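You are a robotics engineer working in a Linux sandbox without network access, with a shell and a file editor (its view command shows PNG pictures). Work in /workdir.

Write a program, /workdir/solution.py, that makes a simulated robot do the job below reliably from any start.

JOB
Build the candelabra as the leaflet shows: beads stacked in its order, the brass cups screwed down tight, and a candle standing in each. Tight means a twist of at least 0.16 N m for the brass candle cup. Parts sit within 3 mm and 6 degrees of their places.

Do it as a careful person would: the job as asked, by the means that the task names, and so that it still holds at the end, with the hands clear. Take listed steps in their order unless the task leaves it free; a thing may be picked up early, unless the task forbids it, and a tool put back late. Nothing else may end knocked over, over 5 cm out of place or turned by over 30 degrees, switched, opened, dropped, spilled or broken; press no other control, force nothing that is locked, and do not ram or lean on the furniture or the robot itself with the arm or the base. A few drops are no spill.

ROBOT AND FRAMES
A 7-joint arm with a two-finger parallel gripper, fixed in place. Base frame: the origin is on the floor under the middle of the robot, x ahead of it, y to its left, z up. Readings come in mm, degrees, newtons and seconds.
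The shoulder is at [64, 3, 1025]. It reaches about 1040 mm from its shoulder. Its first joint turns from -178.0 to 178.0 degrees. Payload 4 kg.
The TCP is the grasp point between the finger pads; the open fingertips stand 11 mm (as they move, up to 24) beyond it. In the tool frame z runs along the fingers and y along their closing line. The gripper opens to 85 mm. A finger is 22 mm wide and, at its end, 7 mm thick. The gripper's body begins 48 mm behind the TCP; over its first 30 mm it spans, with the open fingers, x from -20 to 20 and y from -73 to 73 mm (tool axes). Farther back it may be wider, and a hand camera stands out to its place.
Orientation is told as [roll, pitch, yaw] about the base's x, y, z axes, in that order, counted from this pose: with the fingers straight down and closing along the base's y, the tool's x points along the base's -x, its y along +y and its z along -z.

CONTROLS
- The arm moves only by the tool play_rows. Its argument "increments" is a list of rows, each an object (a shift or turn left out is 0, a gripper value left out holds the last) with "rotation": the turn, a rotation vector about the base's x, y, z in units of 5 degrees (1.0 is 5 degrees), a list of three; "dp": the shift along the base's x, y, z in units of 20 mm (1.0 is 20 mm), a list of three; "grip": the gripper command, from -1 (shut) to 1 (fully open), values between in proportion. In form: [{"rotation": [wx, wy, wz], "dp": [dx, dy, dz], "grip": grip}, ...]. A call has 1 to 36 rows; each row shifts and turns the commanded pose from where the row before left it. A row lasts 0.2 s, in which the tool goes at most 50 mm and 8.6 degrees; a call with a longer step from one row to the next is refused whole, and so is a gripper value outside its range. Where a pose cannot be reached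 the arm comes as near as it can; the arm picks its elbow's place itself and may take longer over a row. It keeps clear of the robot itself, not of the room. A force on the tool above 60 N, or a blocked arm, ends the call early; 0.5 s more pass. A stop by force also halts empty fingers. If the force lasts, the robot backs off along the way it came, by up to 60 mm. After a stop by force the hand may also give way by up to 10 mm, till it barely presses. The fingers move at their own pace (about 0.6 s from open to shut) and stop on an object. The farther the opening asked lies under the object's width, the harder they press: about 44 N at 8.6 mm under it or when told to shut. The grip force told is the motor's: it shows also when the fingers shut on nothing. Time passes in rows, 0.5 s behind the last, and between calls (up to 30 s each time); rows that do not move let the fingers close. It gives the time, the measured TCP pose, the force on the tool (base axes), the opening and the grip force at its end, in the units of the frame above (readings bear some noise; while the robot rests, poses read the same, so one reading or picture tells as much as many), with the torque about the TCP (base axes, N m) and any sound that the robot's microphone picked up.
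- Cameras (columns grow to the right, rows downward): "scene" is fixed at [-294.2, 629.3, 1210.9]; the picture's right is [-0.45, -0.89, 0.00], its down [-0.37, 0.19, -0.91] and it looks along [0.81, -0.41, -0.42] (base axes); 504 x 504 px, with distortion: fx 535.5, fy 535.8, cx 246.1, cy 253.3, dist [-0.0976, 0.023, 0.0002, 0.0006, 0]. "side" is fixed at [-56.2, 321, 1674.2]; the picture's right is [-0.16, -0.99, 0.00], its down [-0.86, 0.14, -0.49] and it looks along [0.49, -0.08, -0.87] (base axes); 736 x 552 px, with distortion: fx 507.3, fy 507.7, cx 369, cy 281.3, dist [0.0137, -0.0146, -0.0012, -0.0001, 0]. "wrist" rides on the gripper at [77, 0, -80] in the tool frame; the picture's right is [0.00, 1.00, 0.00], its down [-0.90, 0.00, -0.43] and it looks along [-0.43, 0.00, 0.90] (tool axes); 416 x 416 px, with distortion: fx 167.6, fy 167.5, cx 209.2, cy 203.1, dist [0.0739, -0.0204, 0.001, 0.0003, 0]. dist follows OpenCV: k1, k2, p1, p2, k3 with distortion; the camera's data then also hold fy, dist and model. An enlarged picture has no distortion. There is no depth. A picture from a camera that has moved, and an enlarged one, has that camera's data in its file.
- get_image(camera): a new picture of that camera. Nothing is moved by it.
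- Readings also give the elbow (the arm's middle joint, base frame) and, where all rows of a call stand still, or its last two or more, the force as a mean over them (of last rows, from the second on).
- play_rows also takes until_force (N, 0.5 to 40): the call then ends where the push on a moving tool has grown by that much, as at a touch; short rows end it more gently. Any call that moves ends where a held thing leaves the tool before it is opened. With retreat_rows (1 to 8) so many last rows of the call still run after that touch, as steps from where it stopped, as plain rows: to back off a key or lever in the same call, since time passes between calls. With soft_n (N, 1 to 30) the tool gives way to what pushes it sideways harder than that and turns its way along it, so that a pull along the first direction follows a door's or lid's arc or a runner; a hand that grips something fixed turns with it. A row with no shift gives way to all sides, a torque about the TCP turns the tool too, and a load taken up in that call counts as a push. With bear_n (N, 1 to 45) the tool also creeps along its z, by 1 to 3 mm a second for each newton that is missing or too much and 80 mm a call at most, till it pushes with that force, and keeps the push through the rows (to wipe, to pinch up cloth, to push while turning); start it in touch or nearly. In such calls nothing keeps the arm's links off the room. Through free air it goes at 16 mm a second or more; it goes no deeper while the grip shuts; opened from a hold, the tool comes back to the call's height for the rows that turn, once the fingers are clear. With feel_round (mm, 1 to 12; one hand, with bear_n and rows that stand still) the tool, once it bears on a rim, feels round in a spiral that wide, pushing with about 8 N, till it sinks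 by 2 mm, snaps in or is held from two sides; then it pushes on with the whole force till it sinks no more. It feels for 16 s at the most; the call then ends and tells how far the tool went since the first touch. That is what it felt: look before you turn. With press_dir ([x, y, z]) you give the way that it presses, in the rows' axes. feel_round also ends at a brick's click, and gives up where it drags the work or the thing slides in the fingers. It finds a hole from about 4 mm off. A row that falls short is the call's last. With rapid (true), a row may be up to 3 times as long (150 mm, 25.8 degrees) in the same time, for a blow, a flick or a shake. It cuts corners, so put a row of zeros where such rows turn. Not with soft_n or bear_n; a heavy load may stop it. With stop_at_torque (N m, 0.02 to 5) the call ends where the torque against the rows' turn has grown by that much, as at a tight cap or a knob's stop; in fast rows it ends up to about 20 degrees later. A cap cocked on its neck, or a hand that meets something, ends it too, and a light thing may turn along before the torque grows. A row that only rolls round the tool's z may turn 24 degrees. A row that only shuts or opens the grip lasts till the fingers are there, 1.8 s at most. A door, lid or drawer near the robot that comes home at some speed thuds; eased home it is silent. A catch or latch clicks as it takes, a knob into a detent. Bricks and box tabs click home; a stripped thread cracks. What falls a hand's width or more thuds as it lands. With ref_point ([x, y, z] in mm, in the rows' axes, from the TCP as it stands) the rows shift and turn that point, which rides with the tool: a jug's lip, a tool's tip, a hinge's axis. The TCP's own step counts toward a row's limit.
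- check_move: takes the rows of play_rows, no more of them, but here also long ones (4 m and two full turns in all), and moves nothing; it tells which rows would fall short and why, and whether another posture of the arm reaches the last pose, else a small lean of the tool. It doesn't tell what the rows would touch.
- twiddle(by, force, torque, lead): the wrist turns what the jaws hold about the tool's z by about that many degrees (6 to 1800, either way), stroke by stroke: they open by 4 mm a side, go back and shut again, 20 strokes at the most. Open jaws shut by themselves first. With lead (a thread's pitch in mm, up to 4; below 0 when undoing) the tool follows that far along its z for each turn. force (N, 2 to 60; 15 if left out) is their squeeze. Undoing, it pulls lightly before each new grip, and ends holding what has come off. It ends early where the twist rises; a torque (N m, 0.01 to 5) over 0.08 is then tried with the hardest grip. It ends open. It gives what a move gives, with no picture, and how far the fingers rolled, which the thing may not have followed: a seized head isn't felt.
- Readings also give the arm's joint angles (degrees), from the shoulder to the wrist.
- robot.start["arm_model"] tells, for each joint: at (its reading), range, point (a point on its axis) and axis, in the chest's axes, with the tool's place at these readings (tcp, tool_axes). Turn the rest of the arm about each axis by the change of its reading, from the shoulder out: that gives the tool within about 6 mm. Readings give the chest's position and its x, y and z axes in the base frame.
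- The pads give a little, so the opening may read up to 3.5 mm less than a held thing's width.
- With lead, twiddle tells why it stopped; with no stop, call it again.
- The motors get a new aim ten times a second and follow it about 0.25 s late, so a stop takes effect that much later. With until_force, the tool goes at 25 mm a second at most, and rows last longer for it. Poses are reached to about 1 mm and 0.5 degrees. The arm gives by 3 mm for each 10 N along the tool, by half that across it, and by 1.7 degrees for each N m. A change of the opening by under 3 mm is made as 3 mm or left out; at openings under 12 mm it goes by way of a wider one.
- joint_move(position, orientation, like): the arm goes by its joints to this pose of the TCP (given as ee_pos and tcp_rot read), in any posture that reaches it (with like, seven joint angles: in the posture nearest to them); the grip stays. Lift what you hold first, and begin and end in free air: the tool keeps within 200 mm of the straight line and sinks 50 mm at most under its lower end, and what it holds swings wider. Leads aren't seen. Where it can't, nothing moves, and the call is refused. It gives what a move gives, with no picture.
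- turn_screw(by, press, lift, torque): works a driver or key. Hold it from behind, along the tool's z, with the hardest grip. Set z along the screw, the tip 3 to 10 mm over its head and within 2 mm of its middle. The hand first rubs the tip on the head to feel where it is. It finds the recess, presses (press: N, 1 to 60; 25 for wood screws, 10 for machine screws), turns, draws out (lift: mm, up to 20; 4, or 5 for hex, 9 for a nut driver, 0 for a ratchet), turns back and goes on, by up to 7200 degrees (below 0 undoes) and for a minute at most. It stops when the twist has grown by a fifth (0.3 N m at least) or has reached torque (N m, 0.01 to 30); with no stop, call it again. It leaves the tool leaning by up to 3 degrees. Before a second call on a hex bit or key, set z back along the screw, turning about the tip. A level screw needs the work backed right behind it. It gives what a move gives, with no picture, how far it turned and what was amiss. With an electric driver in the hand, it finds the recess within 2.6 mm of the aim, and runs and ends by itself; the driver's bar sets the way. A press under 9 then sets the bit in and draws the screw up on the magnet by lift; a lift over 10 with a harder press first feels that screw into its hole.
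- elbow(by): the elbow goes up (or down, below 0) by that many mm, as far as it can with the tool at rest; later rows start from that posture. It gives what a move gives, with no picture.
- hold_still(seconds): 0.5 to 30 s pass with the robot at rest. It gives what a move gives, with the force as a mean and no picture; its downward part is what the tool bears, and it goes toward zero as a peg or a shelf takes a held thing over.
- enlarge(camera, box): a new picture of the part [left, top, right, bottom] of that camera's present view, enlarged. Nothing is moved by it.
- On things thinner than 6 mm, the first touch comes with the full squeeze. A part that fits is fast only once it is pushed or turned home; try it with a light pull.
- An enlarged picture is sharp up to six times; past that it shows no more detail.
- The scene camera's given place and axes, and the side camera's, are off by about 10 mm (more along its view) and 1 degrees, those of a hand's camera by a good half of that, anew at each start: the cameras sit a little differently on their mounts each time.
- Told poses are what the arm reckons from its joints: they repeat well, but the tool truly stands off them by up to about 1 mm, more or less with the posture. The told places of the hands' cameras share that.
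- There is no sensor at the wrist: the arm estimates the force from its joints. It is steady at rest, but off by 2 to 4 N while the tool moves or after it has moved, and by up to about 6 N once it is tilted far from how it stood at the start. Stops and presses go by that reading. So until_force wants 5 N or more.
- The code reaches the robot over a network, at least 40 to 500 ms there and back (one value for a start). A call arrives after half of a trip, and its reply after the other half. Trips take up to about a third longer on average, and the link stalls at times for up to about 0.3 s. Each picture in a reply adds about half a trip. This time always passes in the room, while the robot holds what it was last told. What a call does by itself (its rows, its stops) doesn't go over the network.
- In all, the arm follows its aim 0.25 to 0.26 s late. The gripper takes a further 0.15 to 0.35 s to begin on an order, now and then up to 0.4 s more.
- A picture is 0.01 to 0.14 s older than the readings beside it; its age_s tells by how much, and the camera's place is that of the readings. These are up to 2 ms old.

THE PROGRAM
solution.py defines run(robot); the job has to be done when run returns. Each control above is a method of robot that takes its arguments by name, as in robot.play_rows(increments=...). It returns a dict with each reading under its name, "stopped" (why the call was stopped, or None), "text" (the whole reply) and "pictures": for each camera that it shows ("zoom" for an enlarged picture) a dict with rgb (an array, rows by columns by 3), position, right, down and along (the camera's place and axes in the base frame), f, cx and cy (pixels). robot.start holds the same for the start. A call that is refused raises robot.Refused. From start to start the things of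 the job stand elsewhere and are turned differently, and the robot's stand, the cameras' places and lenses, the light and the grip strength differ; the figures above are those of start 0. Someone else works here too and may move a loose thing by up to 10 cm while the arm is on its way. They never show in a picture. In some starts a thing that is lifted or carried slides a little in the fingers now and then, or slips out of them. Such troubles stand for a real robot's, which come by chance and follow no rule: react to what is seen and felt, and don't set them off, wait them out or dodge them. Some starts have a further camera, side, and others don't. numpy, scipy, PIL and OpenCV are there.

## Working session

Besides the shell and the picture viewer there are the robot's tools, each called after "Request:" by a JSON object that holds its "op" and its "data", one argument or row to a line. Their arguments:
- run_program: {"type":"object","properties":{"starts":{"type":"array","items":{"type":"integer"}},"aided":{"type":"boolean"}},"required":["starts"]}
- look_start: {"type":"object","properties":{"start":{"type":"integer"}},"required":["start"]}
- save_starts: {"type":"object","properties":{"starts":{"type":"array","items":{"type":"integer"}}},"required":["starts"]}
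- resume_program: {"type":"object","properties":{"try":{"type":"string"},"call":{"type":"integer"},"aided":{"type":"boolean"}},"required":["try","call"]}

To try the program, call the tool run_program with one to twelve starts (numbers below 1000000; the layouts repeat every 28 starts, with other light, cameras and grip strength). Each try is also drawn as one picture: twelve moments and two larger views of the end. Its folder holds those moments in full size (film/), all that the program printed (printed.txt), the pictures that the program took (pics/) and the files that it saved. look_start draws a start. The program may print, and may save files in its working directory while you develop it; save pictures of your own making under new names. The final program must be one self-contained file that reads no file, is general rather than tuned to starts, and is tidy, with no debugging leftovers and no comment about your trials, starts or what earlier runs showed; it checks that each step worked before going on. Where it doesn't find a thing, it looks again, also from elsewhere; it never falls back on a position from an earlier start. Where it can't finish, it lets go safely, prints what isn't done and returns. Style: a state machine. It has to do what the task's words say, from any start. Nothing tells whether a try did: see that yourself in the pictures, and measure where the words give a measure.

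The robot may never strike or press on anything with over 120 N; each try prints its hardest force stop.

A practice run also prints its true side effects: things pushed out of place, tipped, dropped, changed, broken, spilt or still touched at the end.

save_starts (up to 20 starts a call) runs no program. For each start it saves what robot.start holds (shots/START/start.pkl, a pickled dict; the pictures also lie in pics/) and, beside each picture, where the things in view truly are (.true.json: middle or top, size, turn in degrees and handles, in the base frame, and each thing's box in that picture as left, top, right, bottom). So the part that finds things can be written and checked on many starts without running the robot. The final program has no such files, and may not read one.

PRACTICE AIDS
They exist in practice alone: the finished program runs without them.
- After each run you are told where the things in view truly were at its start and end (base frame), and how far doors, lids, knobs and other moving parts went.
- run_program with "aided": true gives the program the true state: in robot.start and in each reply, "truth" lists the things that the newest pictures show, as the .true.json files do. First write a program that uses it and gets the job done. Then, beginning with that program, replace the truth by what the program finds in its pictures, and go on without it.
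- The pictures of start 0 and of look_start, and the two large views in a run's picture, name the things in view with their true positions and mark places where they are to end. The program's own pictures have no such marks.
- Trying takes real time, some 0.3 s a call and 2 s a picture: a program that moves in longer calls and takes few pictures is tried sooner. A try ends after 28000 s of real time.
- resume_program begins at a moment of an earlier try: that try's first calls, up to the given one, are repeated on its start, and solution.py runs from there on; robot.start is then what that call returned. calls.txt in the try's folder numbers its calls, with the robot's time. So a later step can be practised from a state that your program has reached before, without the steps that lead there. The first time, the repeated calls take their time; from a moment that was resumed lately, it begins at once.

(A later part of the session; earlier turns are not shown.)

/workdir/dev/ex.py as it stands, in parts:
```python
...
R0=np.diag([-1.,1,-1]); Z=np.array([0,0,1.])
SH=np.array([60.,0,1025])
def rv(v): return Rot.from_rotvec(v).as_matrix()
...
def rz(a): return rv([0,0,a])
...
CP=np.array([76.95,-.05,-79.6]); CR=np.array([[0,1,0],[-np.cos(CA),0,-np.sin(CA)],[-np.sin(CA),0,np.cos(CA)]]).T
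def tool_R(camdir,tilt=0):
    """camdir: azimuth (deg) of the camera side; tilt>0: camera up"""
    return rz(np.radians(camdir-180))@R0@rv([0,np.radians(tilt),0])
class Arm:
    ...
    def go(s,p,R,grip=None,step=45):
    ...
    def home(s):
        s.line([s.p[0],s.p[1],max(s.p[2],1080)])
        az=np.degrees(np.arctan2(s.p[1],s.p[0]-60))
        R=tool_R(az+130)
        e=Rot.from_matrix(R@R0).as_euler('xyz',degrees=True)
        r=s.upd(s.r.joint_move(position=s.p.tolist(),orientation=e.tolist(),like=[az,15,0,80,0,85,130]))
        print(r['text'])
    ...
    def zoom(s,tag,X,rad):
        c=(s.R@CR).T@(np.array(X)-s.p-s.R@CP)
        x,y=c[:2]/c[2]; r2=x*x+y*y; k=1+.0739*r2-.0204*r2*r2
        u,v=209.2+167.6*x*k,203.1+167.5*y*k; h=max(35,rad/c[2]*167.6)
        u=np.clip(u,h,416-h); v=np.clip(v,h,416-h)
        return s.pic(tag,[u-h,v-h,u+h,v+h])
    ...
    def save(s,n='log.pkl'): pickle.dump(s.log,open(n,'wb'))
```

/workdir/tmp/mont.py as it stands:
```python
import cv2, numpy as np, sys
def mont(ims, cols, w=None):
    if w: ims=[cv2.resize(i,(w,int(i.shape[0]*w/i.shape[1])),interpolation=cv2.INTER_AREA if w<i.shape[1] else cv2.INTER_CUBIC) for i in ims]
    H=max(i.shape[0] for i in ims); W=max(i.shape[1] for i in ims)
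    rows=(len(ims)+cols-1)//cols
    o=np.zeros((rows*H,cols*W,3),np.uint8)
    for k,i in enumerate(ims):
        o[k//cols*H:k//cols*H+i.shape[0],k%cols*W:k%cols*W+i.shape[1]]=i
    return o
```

```bash
cd /workdir; head -32 runs/004_start0/printed.txt; cat > tmp/showlog.py <<'E'
import sys,pickle; sys.path.insert(0,'/workdir/tmp')
from mont import *
L=pickle.load(open(sys.argv[1],'rb')); sel=eval(sys.argv[2]); cols=int(sys.argv[3]) if len(sys.argv)>3 else 5
ims=[]
for i,P in enumerate(L):
    if sel(i,P['tag']):
        im=P['rgb'][:,:,::-1].copy(); cv2.putText(im,f"{i} {P['tag']}",(3,14),0,.5,(0,255,0),1); ims.append(im)
cv2.imwrite('/workdir/tmp/a.png',mont(ims,cols,w=int(sys.argv[4]) if len(sys.argv)>4 else None))
E
python3 tmp/showlog.py runs/004_start0/log.pkl "lambda i,t:i<24" 6 330
```

```text
line [ 458.8  -22.2 1104. ] err [0. 0. 0.] [0. 0. 0.] [-0.1, 0.0, -0.4] 85.3
t: 7.4
ee_pos: [459.0, -22.5, 1104.0]
tcp_rot: [0.2, 0.0, -53.2]
ft_force: [0.3, -0.4, 0.6]
moment: [0.12, 0.0, 0.19]
grip_width: 85.3
gripper_force: 0.1
joint angles: [-3.7, 11.7, -0.3, 82.5, 0.0, 85.6, 130.2]
elbow: [145.0, -11.0, 1436.9]
chest position: [0.2, -0.0, 1024.9]
chest axes: [[1.0, 0.0, 0.0], [0.0, 1.0, 0.0], [0.0, 0.0, 1.0]]
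go [ 620.85  302.44 1124.32] err [ -50.15 -177.74  -10.82] [ -8.49 -10.35 -18.93] [  8.8  43.5  -7.5  31.3  -0.4 117.5 135. ] [0.9, 0.0, 1.3]
go [537.69 317.1  970.22] err [-0.39  0.3   0.58] [-0.02 -0.1  -0.3 ] [ 27.6  40.1 -12.2  63.2   8.1  77.4 130.9] [1.1, -1.0, 0.1]
go [605.92 278.79 954.33] err [ 0.18 -0.79 -0.43] [0.39 0.12 0.06] [ 10.5  51.2 -11.4  50.  -16.   85.  104.1] [0.8, 1.4, -0.3]
go [610.8  345.65 952.17] err [-0.1   0.65 -0.57] [-0.48  0.16  0.1 ] [35.4 53.5 10.5 39.3 -8.  88.1 31.3] [0.1, 0.5, 0.1]
go [559.79 291.08 954.33] err [ 0.01 -0.38  0.17] [0.41 0.01 0.07] [ 41.9  25.9  17.3  97.5 -16.1  33.2  13.7] [-0.7, -0.9, -0.6]
go [616.93 274.64 952.17] err [-0.03  0.16 -0.37] [-0.18  0.37 -0.2 ] [ 39.7  50.2  35.9  51.4 -26.8  85.4 -62.5] [0.0, -0.2, 0.6]
go [595.23 325.26 956.6 ] err [ 2.27 -6.76 -0.4 ] [3.27 1.24 7.6 ] [  36.5   68.4   16.3    8.1   -4.   117.4 -132.1] [1.6, 0.2, 0.3]
21.059927463531494
go [437.73 221.6  930.  ] err [-0.73 -0.1  -0.2 ] [0.06 0.08 0.03] [ 54.   22.1   8.9 108.5  28.7  48.5 -98.3] [0.4, -0.6, -1.3]
go [549.51 147.8  930.  ] err [-0.01 -0.    0.2 ] [0.   0.   0.03] [  1.8  44.6 -14.2  66.2  -4.5  84.  -45.6] [1.4, 0.9, 1.7]
go [449.6  522.41 930.  ] err [-0.2   0.39  0.3 ] [ 0.07 -0.11 -0.07] [ 63.7  46.6  -1.4  62.5  27.6  66.  -84.3] [-0.3, -1.2, -0.8]
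go [581.79 500.79 930.  ] err [-50.79  11.11  -0.3 ] [ -2.63 -17.2   -0.15] [ 45.9  71.5 -12.5   4.3   9.9 105.6 -56.8] [1.4, 0.9, 0.6]
go [519.61 266.42 930.  ] err [-0.91  0.18 -0.1 ] [ 0.   -0.   -0.24] [ 47.2  31.9   5.   91.1  27.1  54.1 -91.8] [0.8, -0.4, 0.1]
go [631.87 193.35 930.  ] err [0.03 1.05 0.  ] [-0.08 -0.3   0.23] [  8.1  59.6 -13.6  34.7  -3.2  99.5 -49.4] [1.1, -0.1, 0.2]
go [739.16  49.76 930.  ] err [ 0.94 -1.36 -0.7 ] [ 0.34  0.21 -0.03] [ 17.8  51.2   8.7  53.3  17.7  68.6 -76.5] [1.3, -0.4, 0.0]
go [809.6  -64.18 930.  ] err [-35.6   61.98  -0.3 ] [-20.11 -12.54  -0.04] [  1.1  72.5   0.8   1.4   2.4 104.2 -58.5] [1.0, -0.3, -0.2]
go [389.21 554.89 930.  ] err [ 0.39 -0.89 -0.3 ] [ 0.08 -0.21 -0.38] [ 71.9  45.6   3.   64.7  24.4  64.3 -83.2] [-1.2, -1.2, -1.6]
go [522.94 547.22 930.  ] err [-50.54   6.78  -0.2 ] [ -0.49 -16.3    0.3 ] [ 51.1  68.9  -9.1  10.2   5.3 102.8 -56.3] [1.5, -0.3, 0.3]
41.41886925697327
go [ 400.  250. 1000.] err [ 0.2 -1.   0. ] [ 0.02  0.36 -0.5 ] [ 35.7  18.1  -0.1  93.4  -0.2  68.7 -96.2] [1.5, -0.7, -0.1]
```

View /workdir/tmp/a.png

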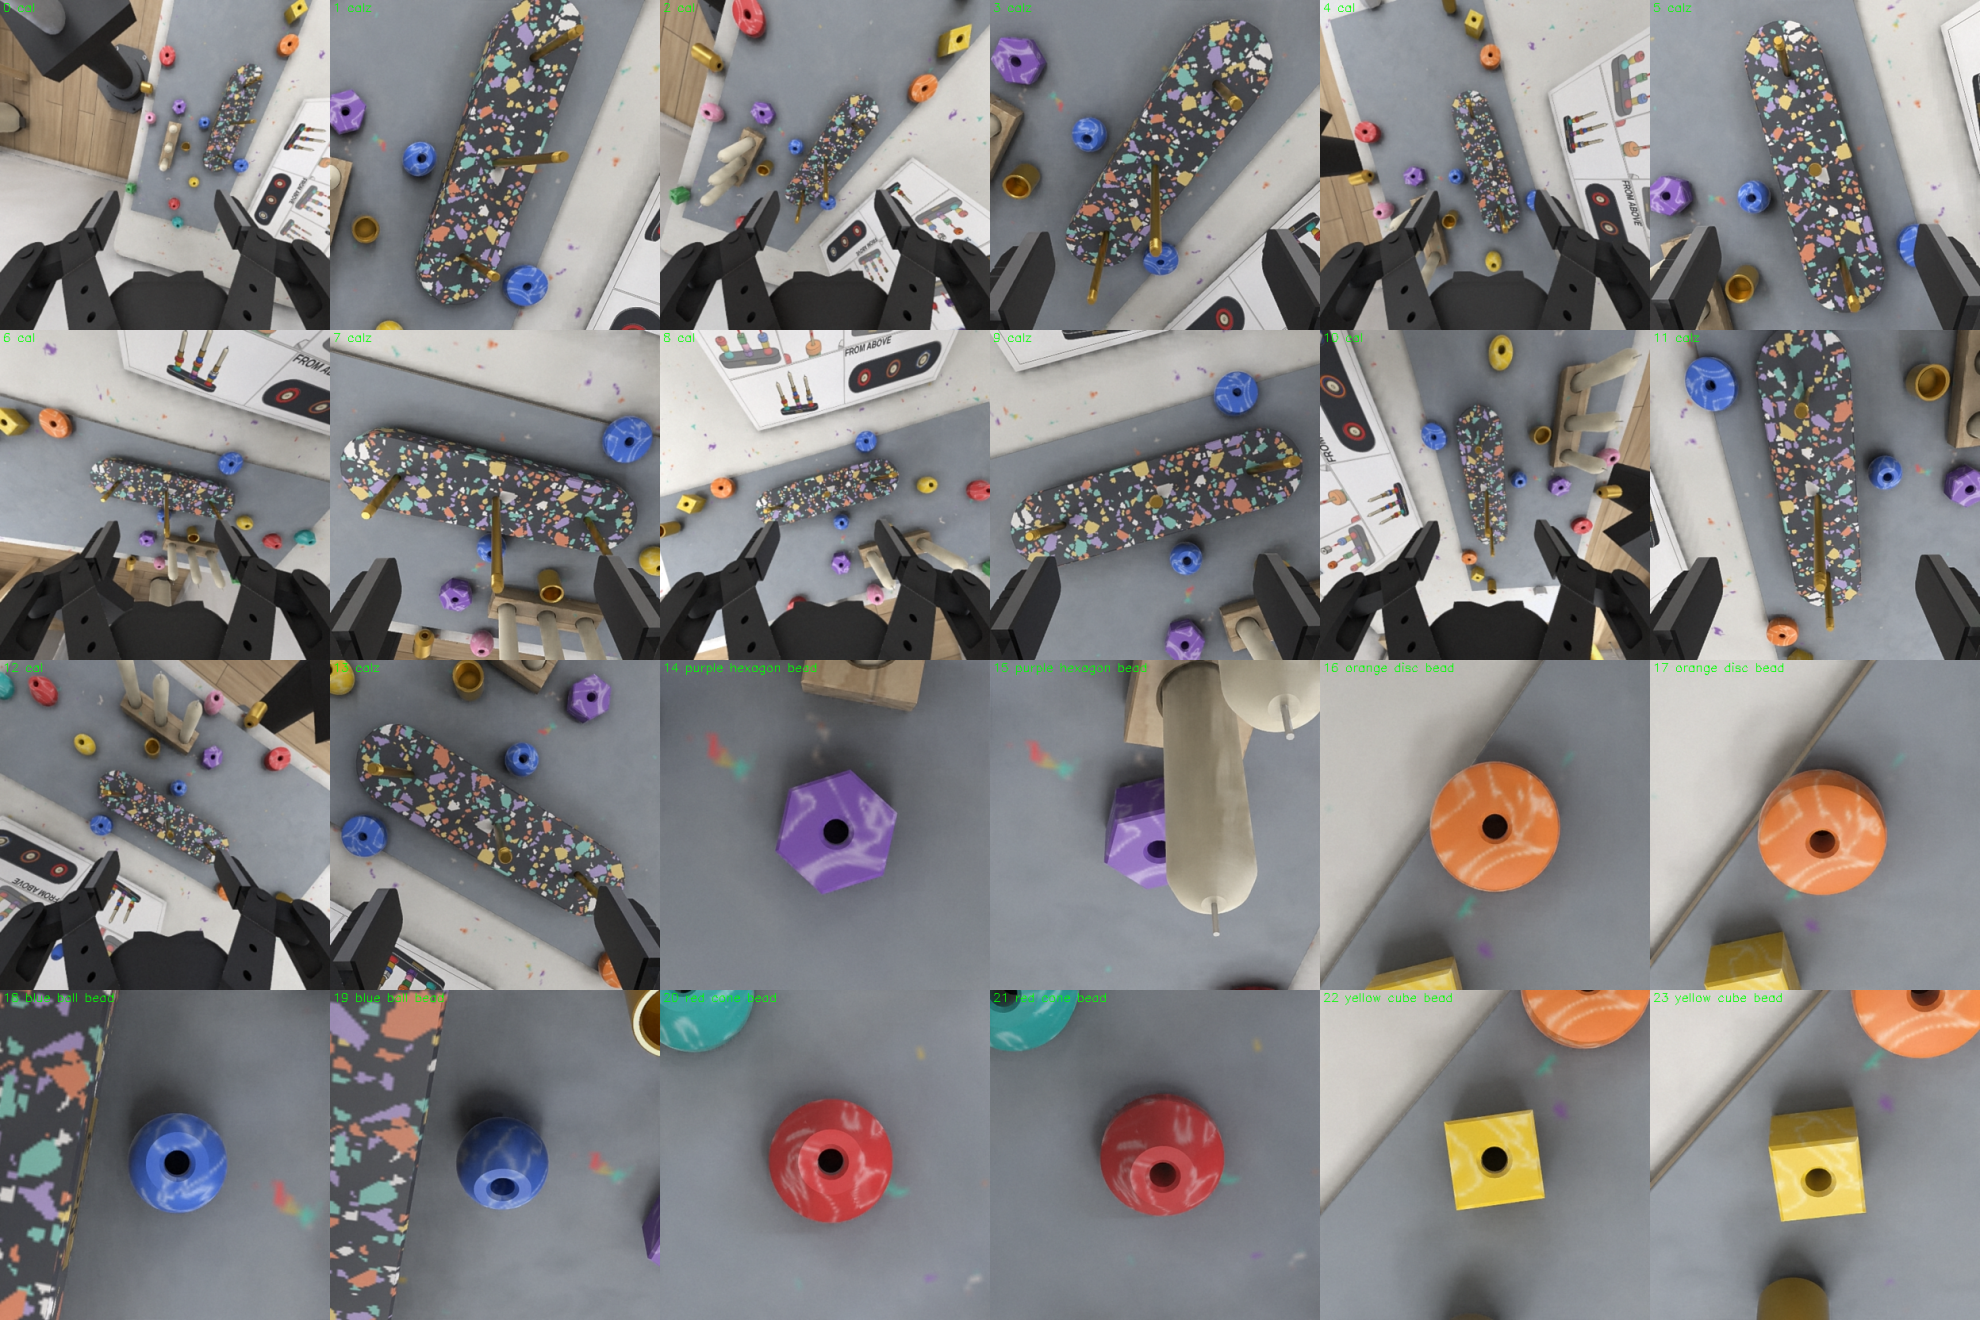

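```bash
cd /workdir; python3 tmp/showlog.py runs/004_start0/log.pkl "lambda i,t:i>=24" 3
```

```text
(no output)
```

View /workdir/tmp/a.png

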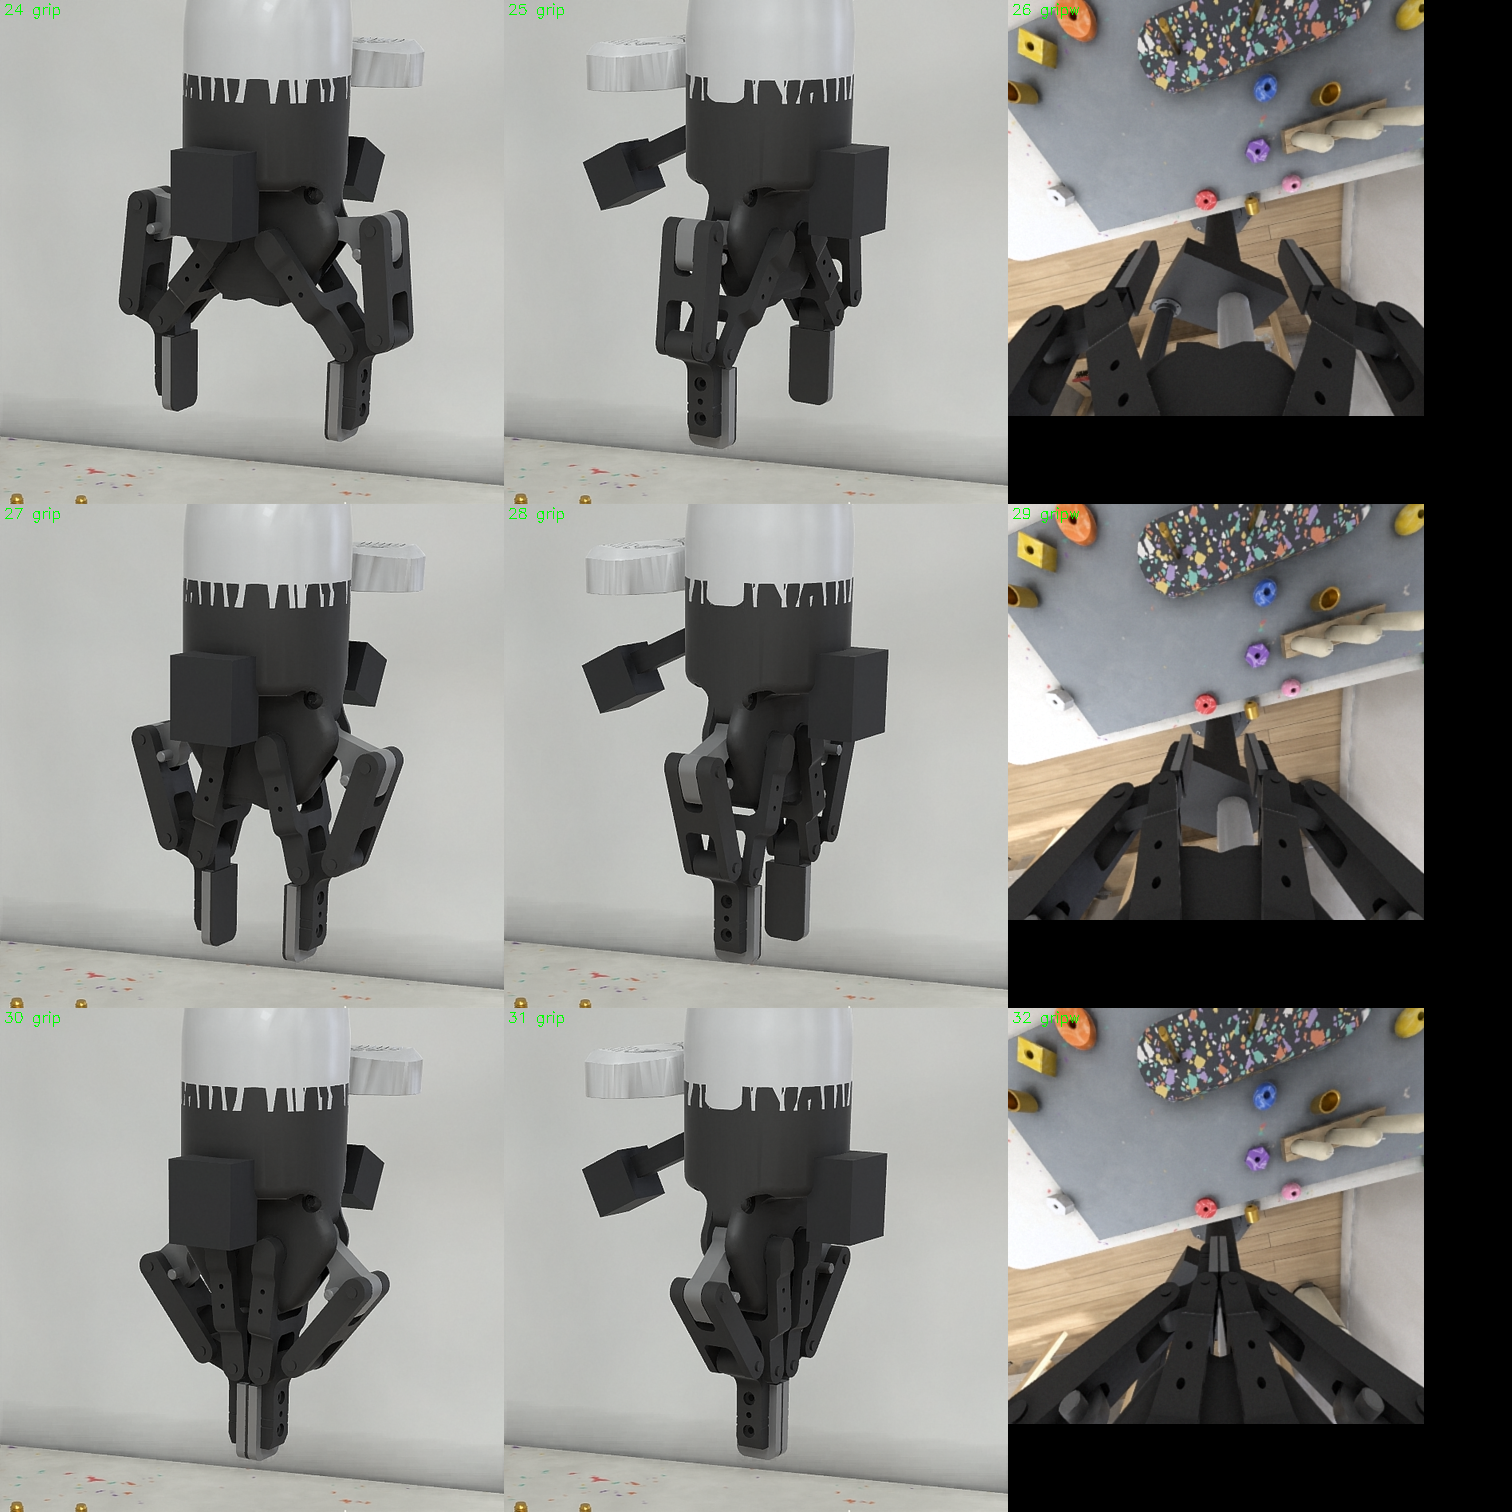

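```bash
cd /workdir; cat > dev/cal0.py <<'E'
from ex import *
import sys
from scipy.optimize import least_squares
class View:
    def __init__(s,P):
        s.rgb=P['rgb']; s.f=P['f']; s.c=np.array([P['cx'],P['cy']]); s.pos0=np.array(P['position'],float)
        s.R0=Rot.from_matrix(np.array([P['right'],P['down'],P['along']]).T).as_matrix(); s.set(np.zeros(7))
    def set(s,h):
        s.pos=s.pos0+s.R0@h[:3]; s.R=s.R0@rv(np.radians(h[3:6])); s.ff=s.f*(1+h[6]/100 if len(h)>6 else 1)
    def proj(s,X):
        c=(X-s.pos)@s.R; return c[...,:2]/c[...,2:]*s.ff+s.c
    def ray(s,uv):
        d=np.concatenate([(uv-s.c)/s.ff,np.ones(uv.shape[:-1]+(1,))],-1)@s.R.T
        return d/np.linalg.norm(d,axis=-1,keepdims=True)
def ortho(v,c,half,res,z):
    g=np.arange(-half,half,res); X,Y=np.meshgrid(c[0]+g,c[1]+g)
    uv=v.proj(np.stack([X,Y,np.full_like(X,z)],-1)).astype(np.float32)
    return cv2.remap(v.rgb,uv[...,0],uv[...,1],cv2.INTER_CUBIC)
def calib(V,c,free=6):
    sift=cv2.SIFT_create(contrastThreshold=.03,enable_precise_upscale=True); F=[]; res=.6
    for v in V:
        o=ortho(v,c,170,res,779.); k,d=sift.detectAndCompute(cv2.cvtColor(o,cv2.COLOR_RGB2GRAY),None)
        xy=np.array([a.pt for a in k])*res-170+c[:2]
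        F.append((xy,d,v.proj(np.c_[xy,np.full(len(xy),779.)])))
    M=[]
    for i in range(len(V)):
        for j in range(i):
            ms=[a for a,b in cv2.BFMatcher().knnMatch(F[i][1],F[j][1],k=2) if a.distance<.75*b.distance]
            a=np.array([m.queryIdx for m in ms]); b=np.array([m.trainIdx for m in ms])
            H,inl=cv2.findHomography(F[i][0][a],F[j][0][b],cv2.RANSAC,.8); inl=inl.ravel()>0
            M.append((i,j,F[i][2][a[inl]],F[j][2][b[inl]]))
    print([len(m[2]) for m in M])
    def hit(v,uv,pl):
        n=np.array([pl[1]/100,pl[2]/100,1]); d=v.ray(uv); t=((np.array([c[0],c[1],pl[0]])-v.pos)@n)/(d@n); return v.pos+d*t[:,None]
    def f(x):
        h=np.zeros(7); h[:free]=x[3:]
        for v in V: v.set(h)
        return np.concatenate([(hit(V[i],a,x)-hit(V[j],b,x))[:,:2].ravel() for i,j,a,b in M])
    r=least_squares(f,np.r_[779,0,0,np.zeros(free)],loss='soft_l1',f_scale=.3)
    e=f(r.x); print(r.x,'rms',e.std())
    print([tuple(np.round((hit(V[i],a,r.x)-hit(V[j],b,r.x))[:,:2].mean(0),2).tolist()) for i,j,a,b in M if j==0])
    return r.x
if __name__=='__main__':
    L=pickle.load(open('/workdir/runs/004_start0/log.pkl','rb'))
    V=[View(P) for P in L if P['tag']=='calz']
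    c=np.array([589,308,779.])
    for free in (7,6):
        for v in V: v.set(np.zeros(7))
        x=calib(V,c,free)
    sys.path.insert(0,'/workdir/tmp'); from mont import mont
    cv2.imwrite('/workdir/tmp/a.png',mont([ortho(v,c,170,.6,x[0])[:,:,::-1] for v in V],4,480))
    for sub in ([1,2,3,4],[2,3,4,5],[1,3,5,6],[0,2,4,6]):
        for v in V: v.set(np.zeros(7))
        calib([V[i] for i in sub],c)
E
cd dev; python3 cal0.py
```

```text
[816, 850, 846, 794, 758, 877, 857, 856, 1169, 877, 678, 628, 802, 636, 800, 860, 814, 997, 813, 956, 816]
[780.38   0.17   0.18  -0.26  -2.33  -6.31  -0.16   0.01   0.76   0.41] rms 0.3204334833451979
[(-0.04, -0.56), (-0.05, 0.08), (0.09, 0.07), (0.09, -0.18), (0.16, 0.18), (-0.2, 0.26)]
[816, 850, 846, 794, 758, 877, 857, 856, 1169, 877, 678, 628, 802, 636, 800, 860, 814, 997, 813, 956, 816]
[780.41   0.16   0.18   0.06  -2.27  -5.11  -0.15  -0.06   0.78] rms 0.32725665196780285
[(-0.03, -0.61), (-0.04, 0.07), (0.09, 0.07), (0.08, -0.18), (0.14, 0.17), (-0.2, 0.24)]
[846, 758, 877, 856, 1169, 877]
[780.46  -0.15   0.24  -1.63  -2.2    3.75  -0.18   0.3    0.82] rms 0.2497677230380622
[(-0.03, 0.34), (-0.03, 0.25), (-0.12, 0.09)]
[877, 1169, 877, 802, 636, 800]
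[780.25   0.13   0.24  -0.36  -1.75  85.83  -0.19   0.06   0.59] rms 0.09878538263505902
[(-0.04, -0.02), (-0.02, 0.0), (-0.01, -0.04)]
[758, 628, 636, 814, 813, 816]
[779.49   0.1    0.13  -4.46  -1.47   3.9    0.07   0.88  -1.28] rms 0.35678018729849537
[(0.07, 0.27), (0.14, 0.37), (-0.31, 0.38)]
[850, 857, 1169, 860, 997, 956]
[783.62  -0.04  -0.09   0.07  -2.56  -7.76  -0.23  -0.08   0.84] rms 0.14447475768023832
[(-0.0, 0.01), (-0.01, -0.01), (0.02, 0.01)]
```

```bash
cd /workdir; cat >> dev/ex.py <<'E'
def ik(p,R):
    w=p-309.5*R[:,2]-SH; d=np.linalg.norm(w); L1,L2=420.8,314.4
    if d>728 or d<260: return None
    j1=np.arctan2(w[1],w[0]); j4=np.arccos((d*d-L1*L1-L2*L2)/(2*L1*L2))
    j2=np.arctan2(np.hypot(w[0],w[1]),w[2])-np.arctan2(L2*np.sin(j4),L1+L2*np.cos(j4))
    M=(rz(j1)@rv([0,j2+j4,0])).T@R@rz(np.pi)
    return np.degrees([j1,j2,0,j4,-np.arctan2(M[1,2],M[0,2]),np.arccos(np.clip(M[2,2],-1,1)),-np.arctan2(M[2,1],-M[2,0])])
def ok(p,R):
    q=ik(p,R); return q is not None and 20<q[5]<110 and abs(q[6])<155 and abs(q[4])<100
E
cat > solution.py <<'E'
import sys; sys.path.insert(0,'/workdir/dev')
from ex import *
def run(robot):
    t0=time.time()
    A=Arm(robot); T=robot.start['truth']
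    A.home()
    b=[t for t in T if 'base' in t['name']][0]
    base=np.array(b['centre'][:2]+[779.]); rng=np.random.default_rng(1); V=[]
    while len(V)<30:
        R=rv(np.r_[rng.uniform(-.9,.9,2),0])@tool_R(rng.uniform(-180,180),0)
        if R[2,2]>-.6: continue
        d=R@CR@rv([np.radians(rng.uniform(0,20)),0,0])@Z
        if d[2]>-.55: continue
        p=base-d*rng.uniform(230,320)-R@CP
        if min(p[2],(p+R@CP)[2]-10,(p+R@[-60,0,-80])[2])<945 or not ok(p,R) or np.hypot(*(p-SH)[:2])>np.hypot(*(base-SH)[:2])+30: continue
        V.append((p,R))
    V.sort(key=lambda v:-ik(*v)[6])
    for p,R in V:
        print(ik(p,R)); A.go(p,R); A.zoom('calz',base,170); 
        A.r.hold_still(seconds=1); r=A.r.get_image(camera='wrist')['pictures']['wrist']; print('drift',r['position']-A.log[-1]['position'],np.degrees(r['along']-A.log[-1]['along']))
    A.save()
E
```

```text
(no output)
```

Request:
{"op": "run_program", "data": {
  "starts": [9,7],
  "aided": true
}}

```text
start 9: the program ran to its end; ended at 173 s after 122 calls; force stops 0; side effects: none; picture: runs/005_start9/film.png
truly, at the start (base frame, mm): candelabra base middle [428.0, 436.0, 827.0], turned 140.0 degrees; teal cone bead middle [764.0, 99.0, 761.0], turned 155.0 degrees; yellow ball bead middle [656.0, 183.0, 763.0], turned -14.0 degrees; red disc bead middle [296.0, 297.0, 757.0], turned -148.0 degrees; purple hexagon bead middle [697.0, 243.0, 759.0], turned 43.0 degrees; pink ball bead middle [408.0, 587.0, 763.0], turned 177.0 degrees; green cube bead middle [769.0, 218.0, 762.0], turned 110.0 degrees; orange disc bead middle [288.0, 681.0, 757.0], turned -165.0 degrees; blue ball bead middle [470.0, 549.0, 763.0], turned 156.0 degrees; red cone bead middle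 [658.0, -10.0, 761.0], turned -133.0 degrees; yellow cube bead middle [352.0, 256.0, 762.0], turned 3.0 degrees; blue disc bead middle [608.0, 132.0, 757.0], turned -89.0 degrees; white hexagon bead middle [150.0, 436.0, 759.0], turned -103.0 degrees; candle middle [425.0, 242.0, 805.0], turned -44.0 degrees; candle middle [465.0, 203.0, 805.0], turned -44.0 degrees; candle middle [504.0, 165.0, 805.0], turned -44.0 degrees
truly, at the end (base frame, mm): candelabra base middle [428.0, 436.0, 827.0], turned 140.0 degrees; teal cone bead middle [764.0, 99.0, 761.0], turned 155.0 degrees; yellow ball bead middle [656.0, 183.0, 763.0], turned -14.0 degrees; red disc bead middle [296.0, 297.0, 757.0], turned -148.0 degrees; purple hexagon bead middle [697.0, 243.0, 759.0], turned 43.0 degrees; pink ball bead middle [408.0, 587.0, 763.0], turned 177.0 degrees; green cube bead middle [769.0, 218.0, 762.0], turned 110.0 degrees; orange disc bead middle [288.0, 681.0, 757.0], turned -165.0 degrees; blue ball bead middle [470.0, 549.0, 763.0], turned 156.0 degrees; red cone bead middle [658.0, -10.0, 761.0], turned -133.0 degrees; yellow cube bead middle [352.0, 256.0, 762.0], turned 3.0 degrees; blue disc bead middle [608.0, 132.0, 757.0], turned -89.0 degrees; white hexagon bead middle [150.0, 436.0, 759.0], turned -103.0 degrees; candle middle [425.0, 242.0, 805.0], turned -44.0 degrees; candle middle [465.0, 203.0, 805.0], turned -44.0 degrees; candle middle [504.0, 165.0, 805.0], turned -44.0 degrees
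  0.   123.46  49.64  20.59 -29.8 ]
go [337.76 375.36 947.26] err [-0.66  0.74 -0.26] [ 0.03 -0.1   0.62] [ 81.9  13.3  22.  124.2  35.6  16.3 -15.6] [-1.0, 0.1, -0.1]
drift [ 0.2 -0.1  0.1] [-0.03 -0.01 -0.01]
[ 42.62  40.19   0.    63.3   -8.02  77.48 -41.17]
go [452.93 418.79 966.56] err [ 0.47 -0.69 -0.46] [-0.07  0.25 -0.2 ] [ 49.1  40.5  13.8  63.4 -17.   79.1 -35.3] [-1.3, -1.0, 0.3]
drift [-0.1  0.   0. ] [ 0.01 -0.01 -0.01]
[ 52.83  13.63   0.   109.41   2.21  35.66 -48.3 ]
go [352.69 374.45 974.25] err [-0.79  0.35 -0.25] [0.29 0.21 0.14] [ 64.6  13.5  14.9 110.   -5.7  35.5 -40.6] [-1.4, 0.4, 0.4]
drift [ 0.2  0.1 -0.1] [-0.03 -0.04  0.  ]
[ 32.82  24.29   0.    89.61 -25.15  61.03 -49.12]
go [416.39 366.78 996.33] err [ 0.51 -0.08 -0.13] [-0.34 -0.14 -0.14] [ 43.7  24.4  15.8  90.  -31.9  63.9 -43.6] [-0.7, -2.4, 0.0]
drift [0.  0.1 0.1] [ 0.02 -0.01 -0.01]
[ 38.17  46.31   0.    52.74 -15.99  88.64 -68.84]
go [459.56 422.52 971.3 ] err [ 0.54 -0.92 -0.7 ] [ 0.07  0.19 -0.19] [ 45.   46.6  17.4  53.3 -27.8  91.3 -62.4] [-0.9, -2.3, 1.5]
drift [ 0.  -0.1  0.2] [0.01 0.03 0.01]
[ 32.96  27.6    0.    95.57 -32.    49.92 -74.81]
go [423.86 385.53 948.82] err [-0.86  0.37  0.18] [ 0.21 -0.17  0.05] [ 45.5  27.8  18.6  96.4 -42.2  54.5 -66.3] [-0.7, -0.8, 0.4]
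drift [0.1 0.1 0. ] [-0.02 -0.02 -0.01]
[ 24.85  26.03   0.    94.88 -27.78  56.18 -90.08]
go [450.02 312.7  957.87] err [0.68 0.2  0.43] [ 0.1   0.19 -0.04] [ 42.7  27.3  26.7  95.4 -40.5  62.8 -79.3] [-2.2, -0.6, -0.3]
drift [ 0.   0.1 -0.1] [-0.02 -0.01 -0.01]
[  37.18   14.87    0.    105.97  -22.16   40.85 -102.29]
go [398.53 352.62 989.49] err [-0.13  0.38  0.01] [-0.06 -0.22  0.05] [ 59.2  15.5  27.7 106.8 -33.2  44.4 -92. ] [-1.5, -1.4, -0.8]
drift [ 0.3 -0.1 -0.2] [-0.03 -0.01 -0.01]
[  21.47   61.35    0.     35.25  -33.25  104.2  -106.14]
go [537.08 364.44 950.12] err [-0.28  0.06 -0.42] [-0.23  0.09  0.11] [  23.3   61.5    6.9   34.9  -38.5  105.9 -104.5] [0.0, -2.7, 1.2]
drift [-0.1  0.2  0.3] [0.01 0.01 0.  ]
[  36.87   43.52    0.     53.42  -12.41   89.36 -126.03]
go [475.15 394.46 991.68] err [ 0.85 -0.46 -0.58] [ 0.01  0.14 -0.11] [  43.9   43.9   17.4   53.8  -23.7   91.6 -119.6] [-0.5, -1.6, -0.1]
drift [ 0.2  0.  -0.3] [-0.06  0.01  0.02]
[  32.21   49.4     0.     51.07  -21.11   89.03 -133.7 ]
go [492.47 404.2  956.95] err [-1.07  0.9   1.05] [-0.06 -0.11  0.36] [  38.6   49.5   16.2   51.4  -32.2   92.1 -127.8] [-1.0, -1.7, 1.6]
drift [0.  0.  0.2] [ 0.01 -0.01 -0.01]

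start 7: the program ran to its end; ended at 177 s after 122 calls; force stops 0; side effects: none; picture: runs/005_start7/film.png
truly, at the start (base frame, mm): candelabra base middle [651.0, -33.0, 827.0], turned -90.0 degrees; teal cone bead middle [545.0, -140.0, 761.0], turned -175.0 degrees; yellow ball bead middle [730.0, -228.0, 763.0], turned 18.0 degrees; red disc bead middle [581.0, 189.0, 757.0], turned -50.0 degrees; purple hexagon bead middle [645.0, -390.0, 759.0], turned 71.0 degrees; pink ball bead middle [744.0, -29.0, 763.0], turned -91.0 degrees; green cube bead middle [432.0, -429.0, 762.0], turned -14.0 degrees; orange disc bead middle [658.0, 266.0, 757.0], turned 86.0 degrees; blue ball bead middle [653.0, 182.0, 763.0], turned -155.0 degrees; red cone bead middle [526.0, -374.0, 761.0], turned 100.0 degrees; yellow cube bead middle [567.0, 97.0, 762.0], turned 158.0 degrees; blue disc bead middle [469.0, -298.0, 757.0], turned 107.0 degrees; white hexagon bead middle [633.0, 381.0, 755.0], turned -73.0 degrees; candle middle [491.0, -87.0, 805.0], turned -90.0 degrees; candle middle [491.0, -142.0, 805.0], turned -90.0 degrees; candle middle [491.0, -197.0, 805.0], turned -90.0 degrees
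truly, at the end (base frame, mm): candelabra base middle [651.0, -33.0, 827.0], turned -90.0 degrees; teal cone bead middle [545.0, -140.0, 761.0], turned -175.0 degrees; yellow ball bead middle [730.0, -228.0, 763.0], turned 18.0 degrees; red disc bead middle [581.0, 189.0, 757.0], turned -50.0 degrees; purple hexagon bead middle [645.0, -390.0, 759.0], turned 71.0 degrees; pink ball bead middle [744.0, -29.0, 763.0], turned -91.0 degrees; green cube bead middle [432.0, -429.0, 762.0], turned -14.0 degrees; orange disc bead middle [658.0, 266.0, 757.0], turned 86.0 degrees; blue ball bead middle [653.0, 182.0, 763.0], turned -155.0 degrees; red cone bead middle [526.0, -374.0, 761.0], turned 100.0 degrees; yellow cube bead middle [567.0, 97.0, 762.0], turned 158.0 degrees; blue disc bead middle [469.0, -298.0, 757.0], turned 107.0 degrees; white hexagon bead middle [633.0, 381.0, 755.0], turned -73.0 degrees; candle middle [491.0, -87.0, 805.0], turned -90.0 degrees; candle middle [491.0, -142.0, 805.0], turned -90.0 degrees; candle middle [491.0, -197.0, 805.0], turned -90.0 degrees
  27.26  98.12 -42.15]
go [625.52 101.86 973.56] err [-0.12 -0.26  0.14] [-0.43  0.11  0.07] [ 29.2  52.2  13.4  47.1  18.3  96.4 -37.3] [-0.5, 0.8, -0.7]
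drift [ 0.1 -0.2  0.1] [-0.01  0.06 -0.02]
[-27.28  14.3    0.   124.29 -73.53  32.79 -45.53]
go [532.17 -62.67 970.41] err [ 0.33 -0.33 -0.41] [-0.1  -0.28  0.19] [-30.1  14.5  -2.9 124.4 -73.6  32.3 -44.7] [-1.6, 0.9, 1.1]
drift [0.  0.  0.2] [-0.01  0.01 -0.02]
[-24.66  40.2    0.    63.77 -24.89  80.6  -49.86]
go [ 621.53 -116.38  989.49] err [-0.43  0.28 -0.49] [-0.02  0.08 -0.04] [-22.6  40.1   4.4  64.1 -27.5  81.4 -48.1] [-1.4, -0.3, 0.9]
drift [-0.2  0.   0.1] [0.05 0.01 0.01]
[ 11.6   47.06   0.    45.95  13.3   94.19 -58.88]
go [646.02  47.76 996.31] err [ 0.38 -0.16 -0.11] [-0.13 -0.11 -0.16] [ 15.6  47.1  11.2  46.1   5.7  93.6 -54.9] [-1.7, 0.7, -0.2]
drift [-0.1 -0.4  0. ] [0.   0.05 0.01]
[  4.39  47.98   0.    49.25   3.62  89.21 -70.03]
go [649.65  25.63 960.22] err [ 0.25 -0.13 -0.32] [ 0.2  -0.    0.01] [  8.3  48.   11.   49.4  -4.3  89.3 -65.6] [-1.5, 1.0, 0.7]
drift [0.  0.2 0.2] [-0.01 -0.03 -0.01]
[  11.93   47.19    0.     54.55   19.12   84.25 -101.01]
go [655.88  22.76 955.81] err [-0.48 -0.46  0.49] [-0.17 -0.04  0.26] [ 21.1  47.7  22.1  55.4   3.6  82.3 -91.8] [-1.5, 0.8, -0.3]
drift [ 0.1 -0.1 -0.2] [-0.05  0.01  0.  ]
[ -16.13   34.95    0.     70.97  -14.1    72.43 -137.23]
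go [612.9  -85.03 982.85] err [0.2  1.23 0.55] [ 0.31  0.14 -0.18] [  -1.9   36.2   26.6   71.5  -30.    77.1 -126.4] [-1.0, 0.1, 0.7]
drift [ 0.1  0.2 -0.1] [-0.03  0.01 -0.01]
[  -0.62   56.56    0.     25.28    5.04  108.49 -142.83]
go [666.41 -32.35 998.18] err [-0.51 -0.05 -0.08] [-0.38 -0.04  0.16] [   5.5   56.8   28.9   26.6  -17.5  108.9 -135.6] [-1.4, 0.7, -0.6]
drift [0. 0. 0.] [0.   0.02 0.01]
[  21.49   31.29    0.     84.26   28.25   59.85 -146.33]
go [609.57  80.21 969.23] err [0.13 0.09 0.47] [0.12 0.   0.27] [  41.8   33.5   33.6   85.2    6.2   55.2 -128.7] [-1.3, 1.5, -1.0]
drift [ 0.  -0.1 -0.1] [-0.02 -0.01 -0.01]
[ -11.94   40.26    0.     66.45   -9.3    75.65 -152.02]
go [619.37 -68.77 950.31] err [ 0.33 -0.43 -1.11] [ 0.42  0.13 -0.07] [   2.8   42.4   30.7   67.1  -29.5   80.5 -138.5] [-0.7, 0.7, -0.5]
drift [0.  0.1 0. ] [-0.01 -0.01  0.  ]
[  15.74   60.51    0.     30.48   24.89  106.48 -153.54]
go [660.06  39.38 959.04] err [-0.36 -0.58  0.26] [-0.23 -0.44  0.11] [  24.7   61.5   37.5   32.7   -4.5  103.8 -143. ] [0.0, 1.7, 0.0]
drift [ 0.  -0.3  0. ] [-0.02  0.05 -0.01]
```

```bash
cd /workdir; cat > dev/cal1.py <<'E'
from cal0 import *
def tracks(V,c):
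    sift=cv2.SIFT_create(contrastThreshold=.03,enable_precise_upscale=True); F=[]; res=.6
    for v in V:
        o=ortho(v,c,170,res,779.); k,d=sift.detectAndCompute(cv2.cvtColor(o,cv2.COLOR_RGB2GRAY),None)
        xy=np.array([a.pt for a in k])*res-170+c[:2]
        F.append((xy,d,v.proj(np.c_[xy,np.full(len(xy),779.)])))
    ref=int(np.argmin([v.R[2,2] for v in V])); obs=[]
    for i in range(len(V)):
        ms=[a for a,b in cv2.BFMatcher().knnMatch(F[i][1],F[ref][1],k=2) if a.distance<.75*b.distance]
        a=np.array([m.queryIdx for m in ms]); b=np.array([m.trainIdx for m in ms])
        H,inl=cv2.findHomography(F[i][0][a],F[ref][0][b],cv2.RANSAC,.6); inl=inl.ravel()>0
        obs.append((b[inl],F[i][2][a[inl]]))
    cnt=np.bincount(np.concatenate([np.unique(o[0]) for i,o in enumerate(obs) if i!=ref]),minlength=len(F[ref][0]))
    keep=np.argsort(-cnt)[:150]; idx=-np.ones(len(cnt),int); idx[keep]=np.arange(150)
    return F[ref][0][keep],[(idx[b][idx[b]>=0],uv[idx[b]>=0]) for b,uv in obs]
def ba(V,xy,obs,c,freef=False,st=.4,sr=.06,show=True):
    n=len(V); m=len(xy)
    def f(x):
        h=x[:7].copy(); pl=x[7:10]; d=x[10:10+6*n].reshape(n,6); P=x[10+6*n:].reshape(m,2)
        X=np.c_[P,pl[0]+(P-c[:2])@pl[1:]/100]; out=[]
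        for v,(i,uv),e in zip(V,obs,d):
            v.set(h); v.pos=v.pos+e[:3]; v.R=rv(np.radians(e[3:]))@v.R
            out.append((v.proj(X[i])-uv).ravel()/.25)
        return np.concatenate(out+[(d/np.r_[st,st,st,sr,sr,sr]).ravel(),[h[6]*(.01 if freef else 1000)]])
    x=np.r_[np.zeros(7),779,0,0,np.zeros(6*n),xy.ravel()]
    for it in range(4):
        r=f(x); J=np.array([(f(x+1e-4*e)-r)/1e-4 for e in np.eye(len(x))]).T
        w=np.ones(len(r)); 
        if it>0: w[:-6*n-1]=1/(1+(r[:-6*n-1]/2)**2)
        H=J.T@(J*w[:,None]); x=x-np.linalg.solve(H,J.T@(w*r))
    r=f(x); sd=np.sqrt(np.diag(np.linalg.inv(H)))
    print('h',x[:7],'plane',x[7:10],'sd',sd[:10],'px',np.median(abs(r[:-6*n-1]))*.25*1.48)
    d=x[10:10+6*n].reshape(n,6)
    if show: print(d.std(0))
    return x,d
if __name__=='__main__':
  for run,c in (('005_start9',[428,436,779.]),('005_start7',[651,-33,779.])):
    L=pickle.load(open(f'/workdir/runs/{run}/log.pkl','rb'))
    V=[View(P) for P in L if P['tag']=='calz']; c=np.array(c)
    xy,obs=tracks(V,c); print([len(o[0]) for o in obs])
    ba(V,xy,obs,c,True); x,d=ba(V,xy,obs,c)
    print(np.c_[d,[P['R'][:,2] for P in L]][::2])
    rng=np.random.default_rng(0)
    for k in range(5):
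        sub=np.arange(k,30,5); ba([V[i] for i in sub],xy,[obs[i] for i in sub]+[],c,show=False) if len(set(np.concatenate([obs[i][0] for i in sub])))==150 else print('skip')
E
cd dev; time python3 cal1.py
```

```text
[139, 132, 136, 130, 128, 134, 124, 88, 116, 150, 93, 123, 128, 103, 134, 135, 107, 121, 129, 135, 110, 139, 129, 103, 125, 123, 127, 107, 130, 126]
h [ 0.49  1.18 -8.54  0.14 -0.32  0.52  0.07] plane [780.89  -0.02   0.02] sd [0.13 0.23 0.85 0.02 0.03 0.04 0.06 0.22 0.04 0.04] px 0.08281571522241223
[0.14 0.17 0.13 0.02 0.02 0.03]
h [ 0.5   1.21 -8.46  0.15 -0.32  0.52  0.  ] plane [780.88  -0.02   0.01] sd [0.13 0.23 0.85 0.02 0.03 0.04 0.   0.22 0.04 0.04] px 0.08280272467889119
[0.15 0.18 0.13 0.02 0.02 0.03]
[[-0.11 -0.11  0.1  -0.01  0.01  0.01 -0.    0.16 -0.99]
 [ 0.35 -0.02  0.01  0.   -0.01 -0.03 -0.19  0.13 -0.97]
 [ 0.05 -0.17 -0.08  0.01 -0.02  0.04  0.63  0.26 -0.73]
 [ 0.06 -0.14 -0.05 -0.01 -0.01  0.01  0.37 -0.18 -0.91]
 [-0.12  0.4  -0.23  0.02  0.   -0.03 -0.22  0.55 -0.81]
 [ 0.2   0.21  0.12 -0.04 -0.03 -0.03  0.37 -0.42 -0.83]
 [-0.05 -0.16 -0.15 -0.01  0.   -0.01  0.15 -0.01 -0.99]
 [-0.31  0.1   0.02 -0.01  0.01  0.04  0.5   0.19 -0.85]
 [-0.17 -0.01  0.25 -0.03 -0.03  0.05  0.72 -0.02 -0.69]
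 [-0.14 -0.43  0.02 -0.05  0.02 -0.01  0.16  0.4  -0.9 ]
 [ 0.03  0.15 -0.35  0.01 -0.02 -0.   -0.11  0.09 -0.99]
 [ 0.07  0.15  0.    0.02 -0.    0.01 -0.1   0.37 -0.92]
 [-0.22  0.14  0.13  0.01  0.02  0.   -0.06  0.44 -0.89]
 [-0.01  0.03 -0.16 -0.02  0.01  0.02  0.12  0.4  -0.91]
 [-0.15  0.2  -0.08  0.01 -0.   -0.02 -0.22  0.11 -0.97]]
h [ 0.58  1.11 -8.61  0.13 -0.35  0.58  0.  ] plane [780.91  -0.01   0.04] sd [0.4  0.49 1.93 0.04 0.08 0.12 0.   0.71 0.09 0.1 ] px 0.07593989588106809
h [ 0.51  1.18 -8.65  0.18 -0.32  0.51  0.  ] plane [780.71  -0.04   0.05] sd [0.35 0.76 2.66 0.04 0.08 0.09 0.   0.61 0.08 0.11] px 0.07903174958842214
h [ 0.45  1.41 -8.15  0.15 -0.28  0.43  0.  ] plane [781.     0.01   0.04] sd [0.42 0.77 2.39 0.05 0.09 0.12 0.   0.68 0.1  0.1 ] px 0.07827220549601918
h [ 0.54  1.35 -9.8   0.13 -0.32  0.48 -0.  ] plane [780.77  -0.04  -0.02] sd [0.34 0.59 2.29 0.05 0.07 0.13 0.   0.64 0.11 0.1 ] px 0.07094032818497283
h [ 0.65  0.72 -7.23  0.1  -0.39  0.61  0.  ] plane [780.82  -0.02  -0.02] sd [0.3  0.73 2.74 0.05 0.07 0.12 0.   0.59 0.14 0.13] px 0.07218000418409418
[129, 136, 118, 139, 142, 106, 122, 139, 121, 132, 113, 125, 128, 121, 112, 124, 101, 106, 111, 114, 120, 108, 133, 132, 150, 145, 147, 133, 139, 136]
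h [ 4.74 -2.56 -4.27  0.2  -0.03  0.04  0.06] plane [781.01   0.24  -0.  ] sd [0.13 0.19 0.79 0.02 0.03 0.04 0.06 0.21 0.04 0.04] px 0.07250549216853415
[0.08 0.11 0.12 0.02 0.01 0.02]
h [ 4.73 -2.55 -4.19  0.2  -0.03  0.04  0.  ] plane [781.01   0.24  -0.01] sd [0.13 0.19 0.78 0.02 0.03 0.04 0.   0.21 0.04 0.04] px 0.07301971891091284
[0.08 0.11 0.12 0.02 0.01 0.02]
[[ 0.06 -0.13 -0.15  0.01 -0.01  0.02  0.27 -0.18 -0.95]
 [ 0.07 -0.15 -0.33 -0.01 -0.01  0.02  0.37 -0.19 -0.91]
 [-0.05 -0.2  -0.07  0.01  0.01 -0.02  0.3   0.37 -0.88]
 [ 0.08  0.24  0.23 -0.01  0.    0.01  0.15 -0.   -0.99]
 [ 0.1   0.1   0.02 -0.    0.01  0.    0.1  -0.11 -0.99]
 [-0.1  -0.07  0.07 -0.02  0.01  0.04  0.37 -0.42 -0.83]
 [-0.18  0.13 -0.07  0.01  0.   -0.02  0.16  0.41 -0.9 ]
 [ 0.04  0.03 -0.02  0.02 -0.01  0.01  0.32  0.44 -0.84]
 [-0.   -0.07  0.23 -0.01  0.02 -0.02  0.02 -0.5  -0.87]
 [-0.08 -0.13 -0.03  0.01 -0.01  0.01  0.37  0.5  -0.78]
 [-0.08 -0.04 -0.12  0.01 -0.01  0.01  0.63  0.26 -0.73]
 [-0.04  0.    0.2  -0.   -0.01  0.02 -0.07 -0.25 -0.96]
 [-0.02 -0.03  0.11 -0.03  0.01  0.   -0.02 -0.34 -0.94]
 [-0.01  0.12 -0.09 -0.01  0.01 -0.01 -0.18 -0.09 -0.98]
 [ 0.02 -0.05 -0.04  0.    0.   -0.02 -0.01  0.17 -0.99]]
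h [ 4.7  -2.51 -3.63  0.18 -0.02  0.03  0.  ] plane [781.45   0.26  -0.04] sd [0.41 0.57 1.81 0.04 0.1  0.11 0.   0.81 0.1  0.1 ] px 0.06930875967258203
h [ 4.79 -2.47 -4.42  0.2  -0.03  0.03  0.  ] plane [780.98   0.31   0.02] sd [0.3  0.44 2.02 0.04 0.06 0.09 0.   0.47 0.1  0.1 ] px 0.06836410363663901
h [ 4.43 -2.58 -3.63  0.22  0.02 -0.02  0.  ] plane [780.98   0.17  -0.06] sd [0.33 0.59 1.96 0.05 0.07 0.1  0.   0.54 0.1  0.09] px 0.06434189748773463
h [ 4.9  -2.59 -4.45  0.18 -0.07  0.05  0.  ] plane [781.06   0.24  -0.01] sd [0.34 0.5  2.07 0.04 0.08 0.11 0.   0.63 0.11 0.09] px 0.06325740406150941
h [ 4.86 -2.31 -4.27  0.24 -0.08  0.09 -0.  ] plane [780.96   0.32   0.02] sd [0.33 0.51 2.45 0.04 0.07 0.13 0.   0.48 0.12 0.11] px 0.05979092257817456
real	0m14.898s
user	0m21.994s
sys	0m0.431s
```

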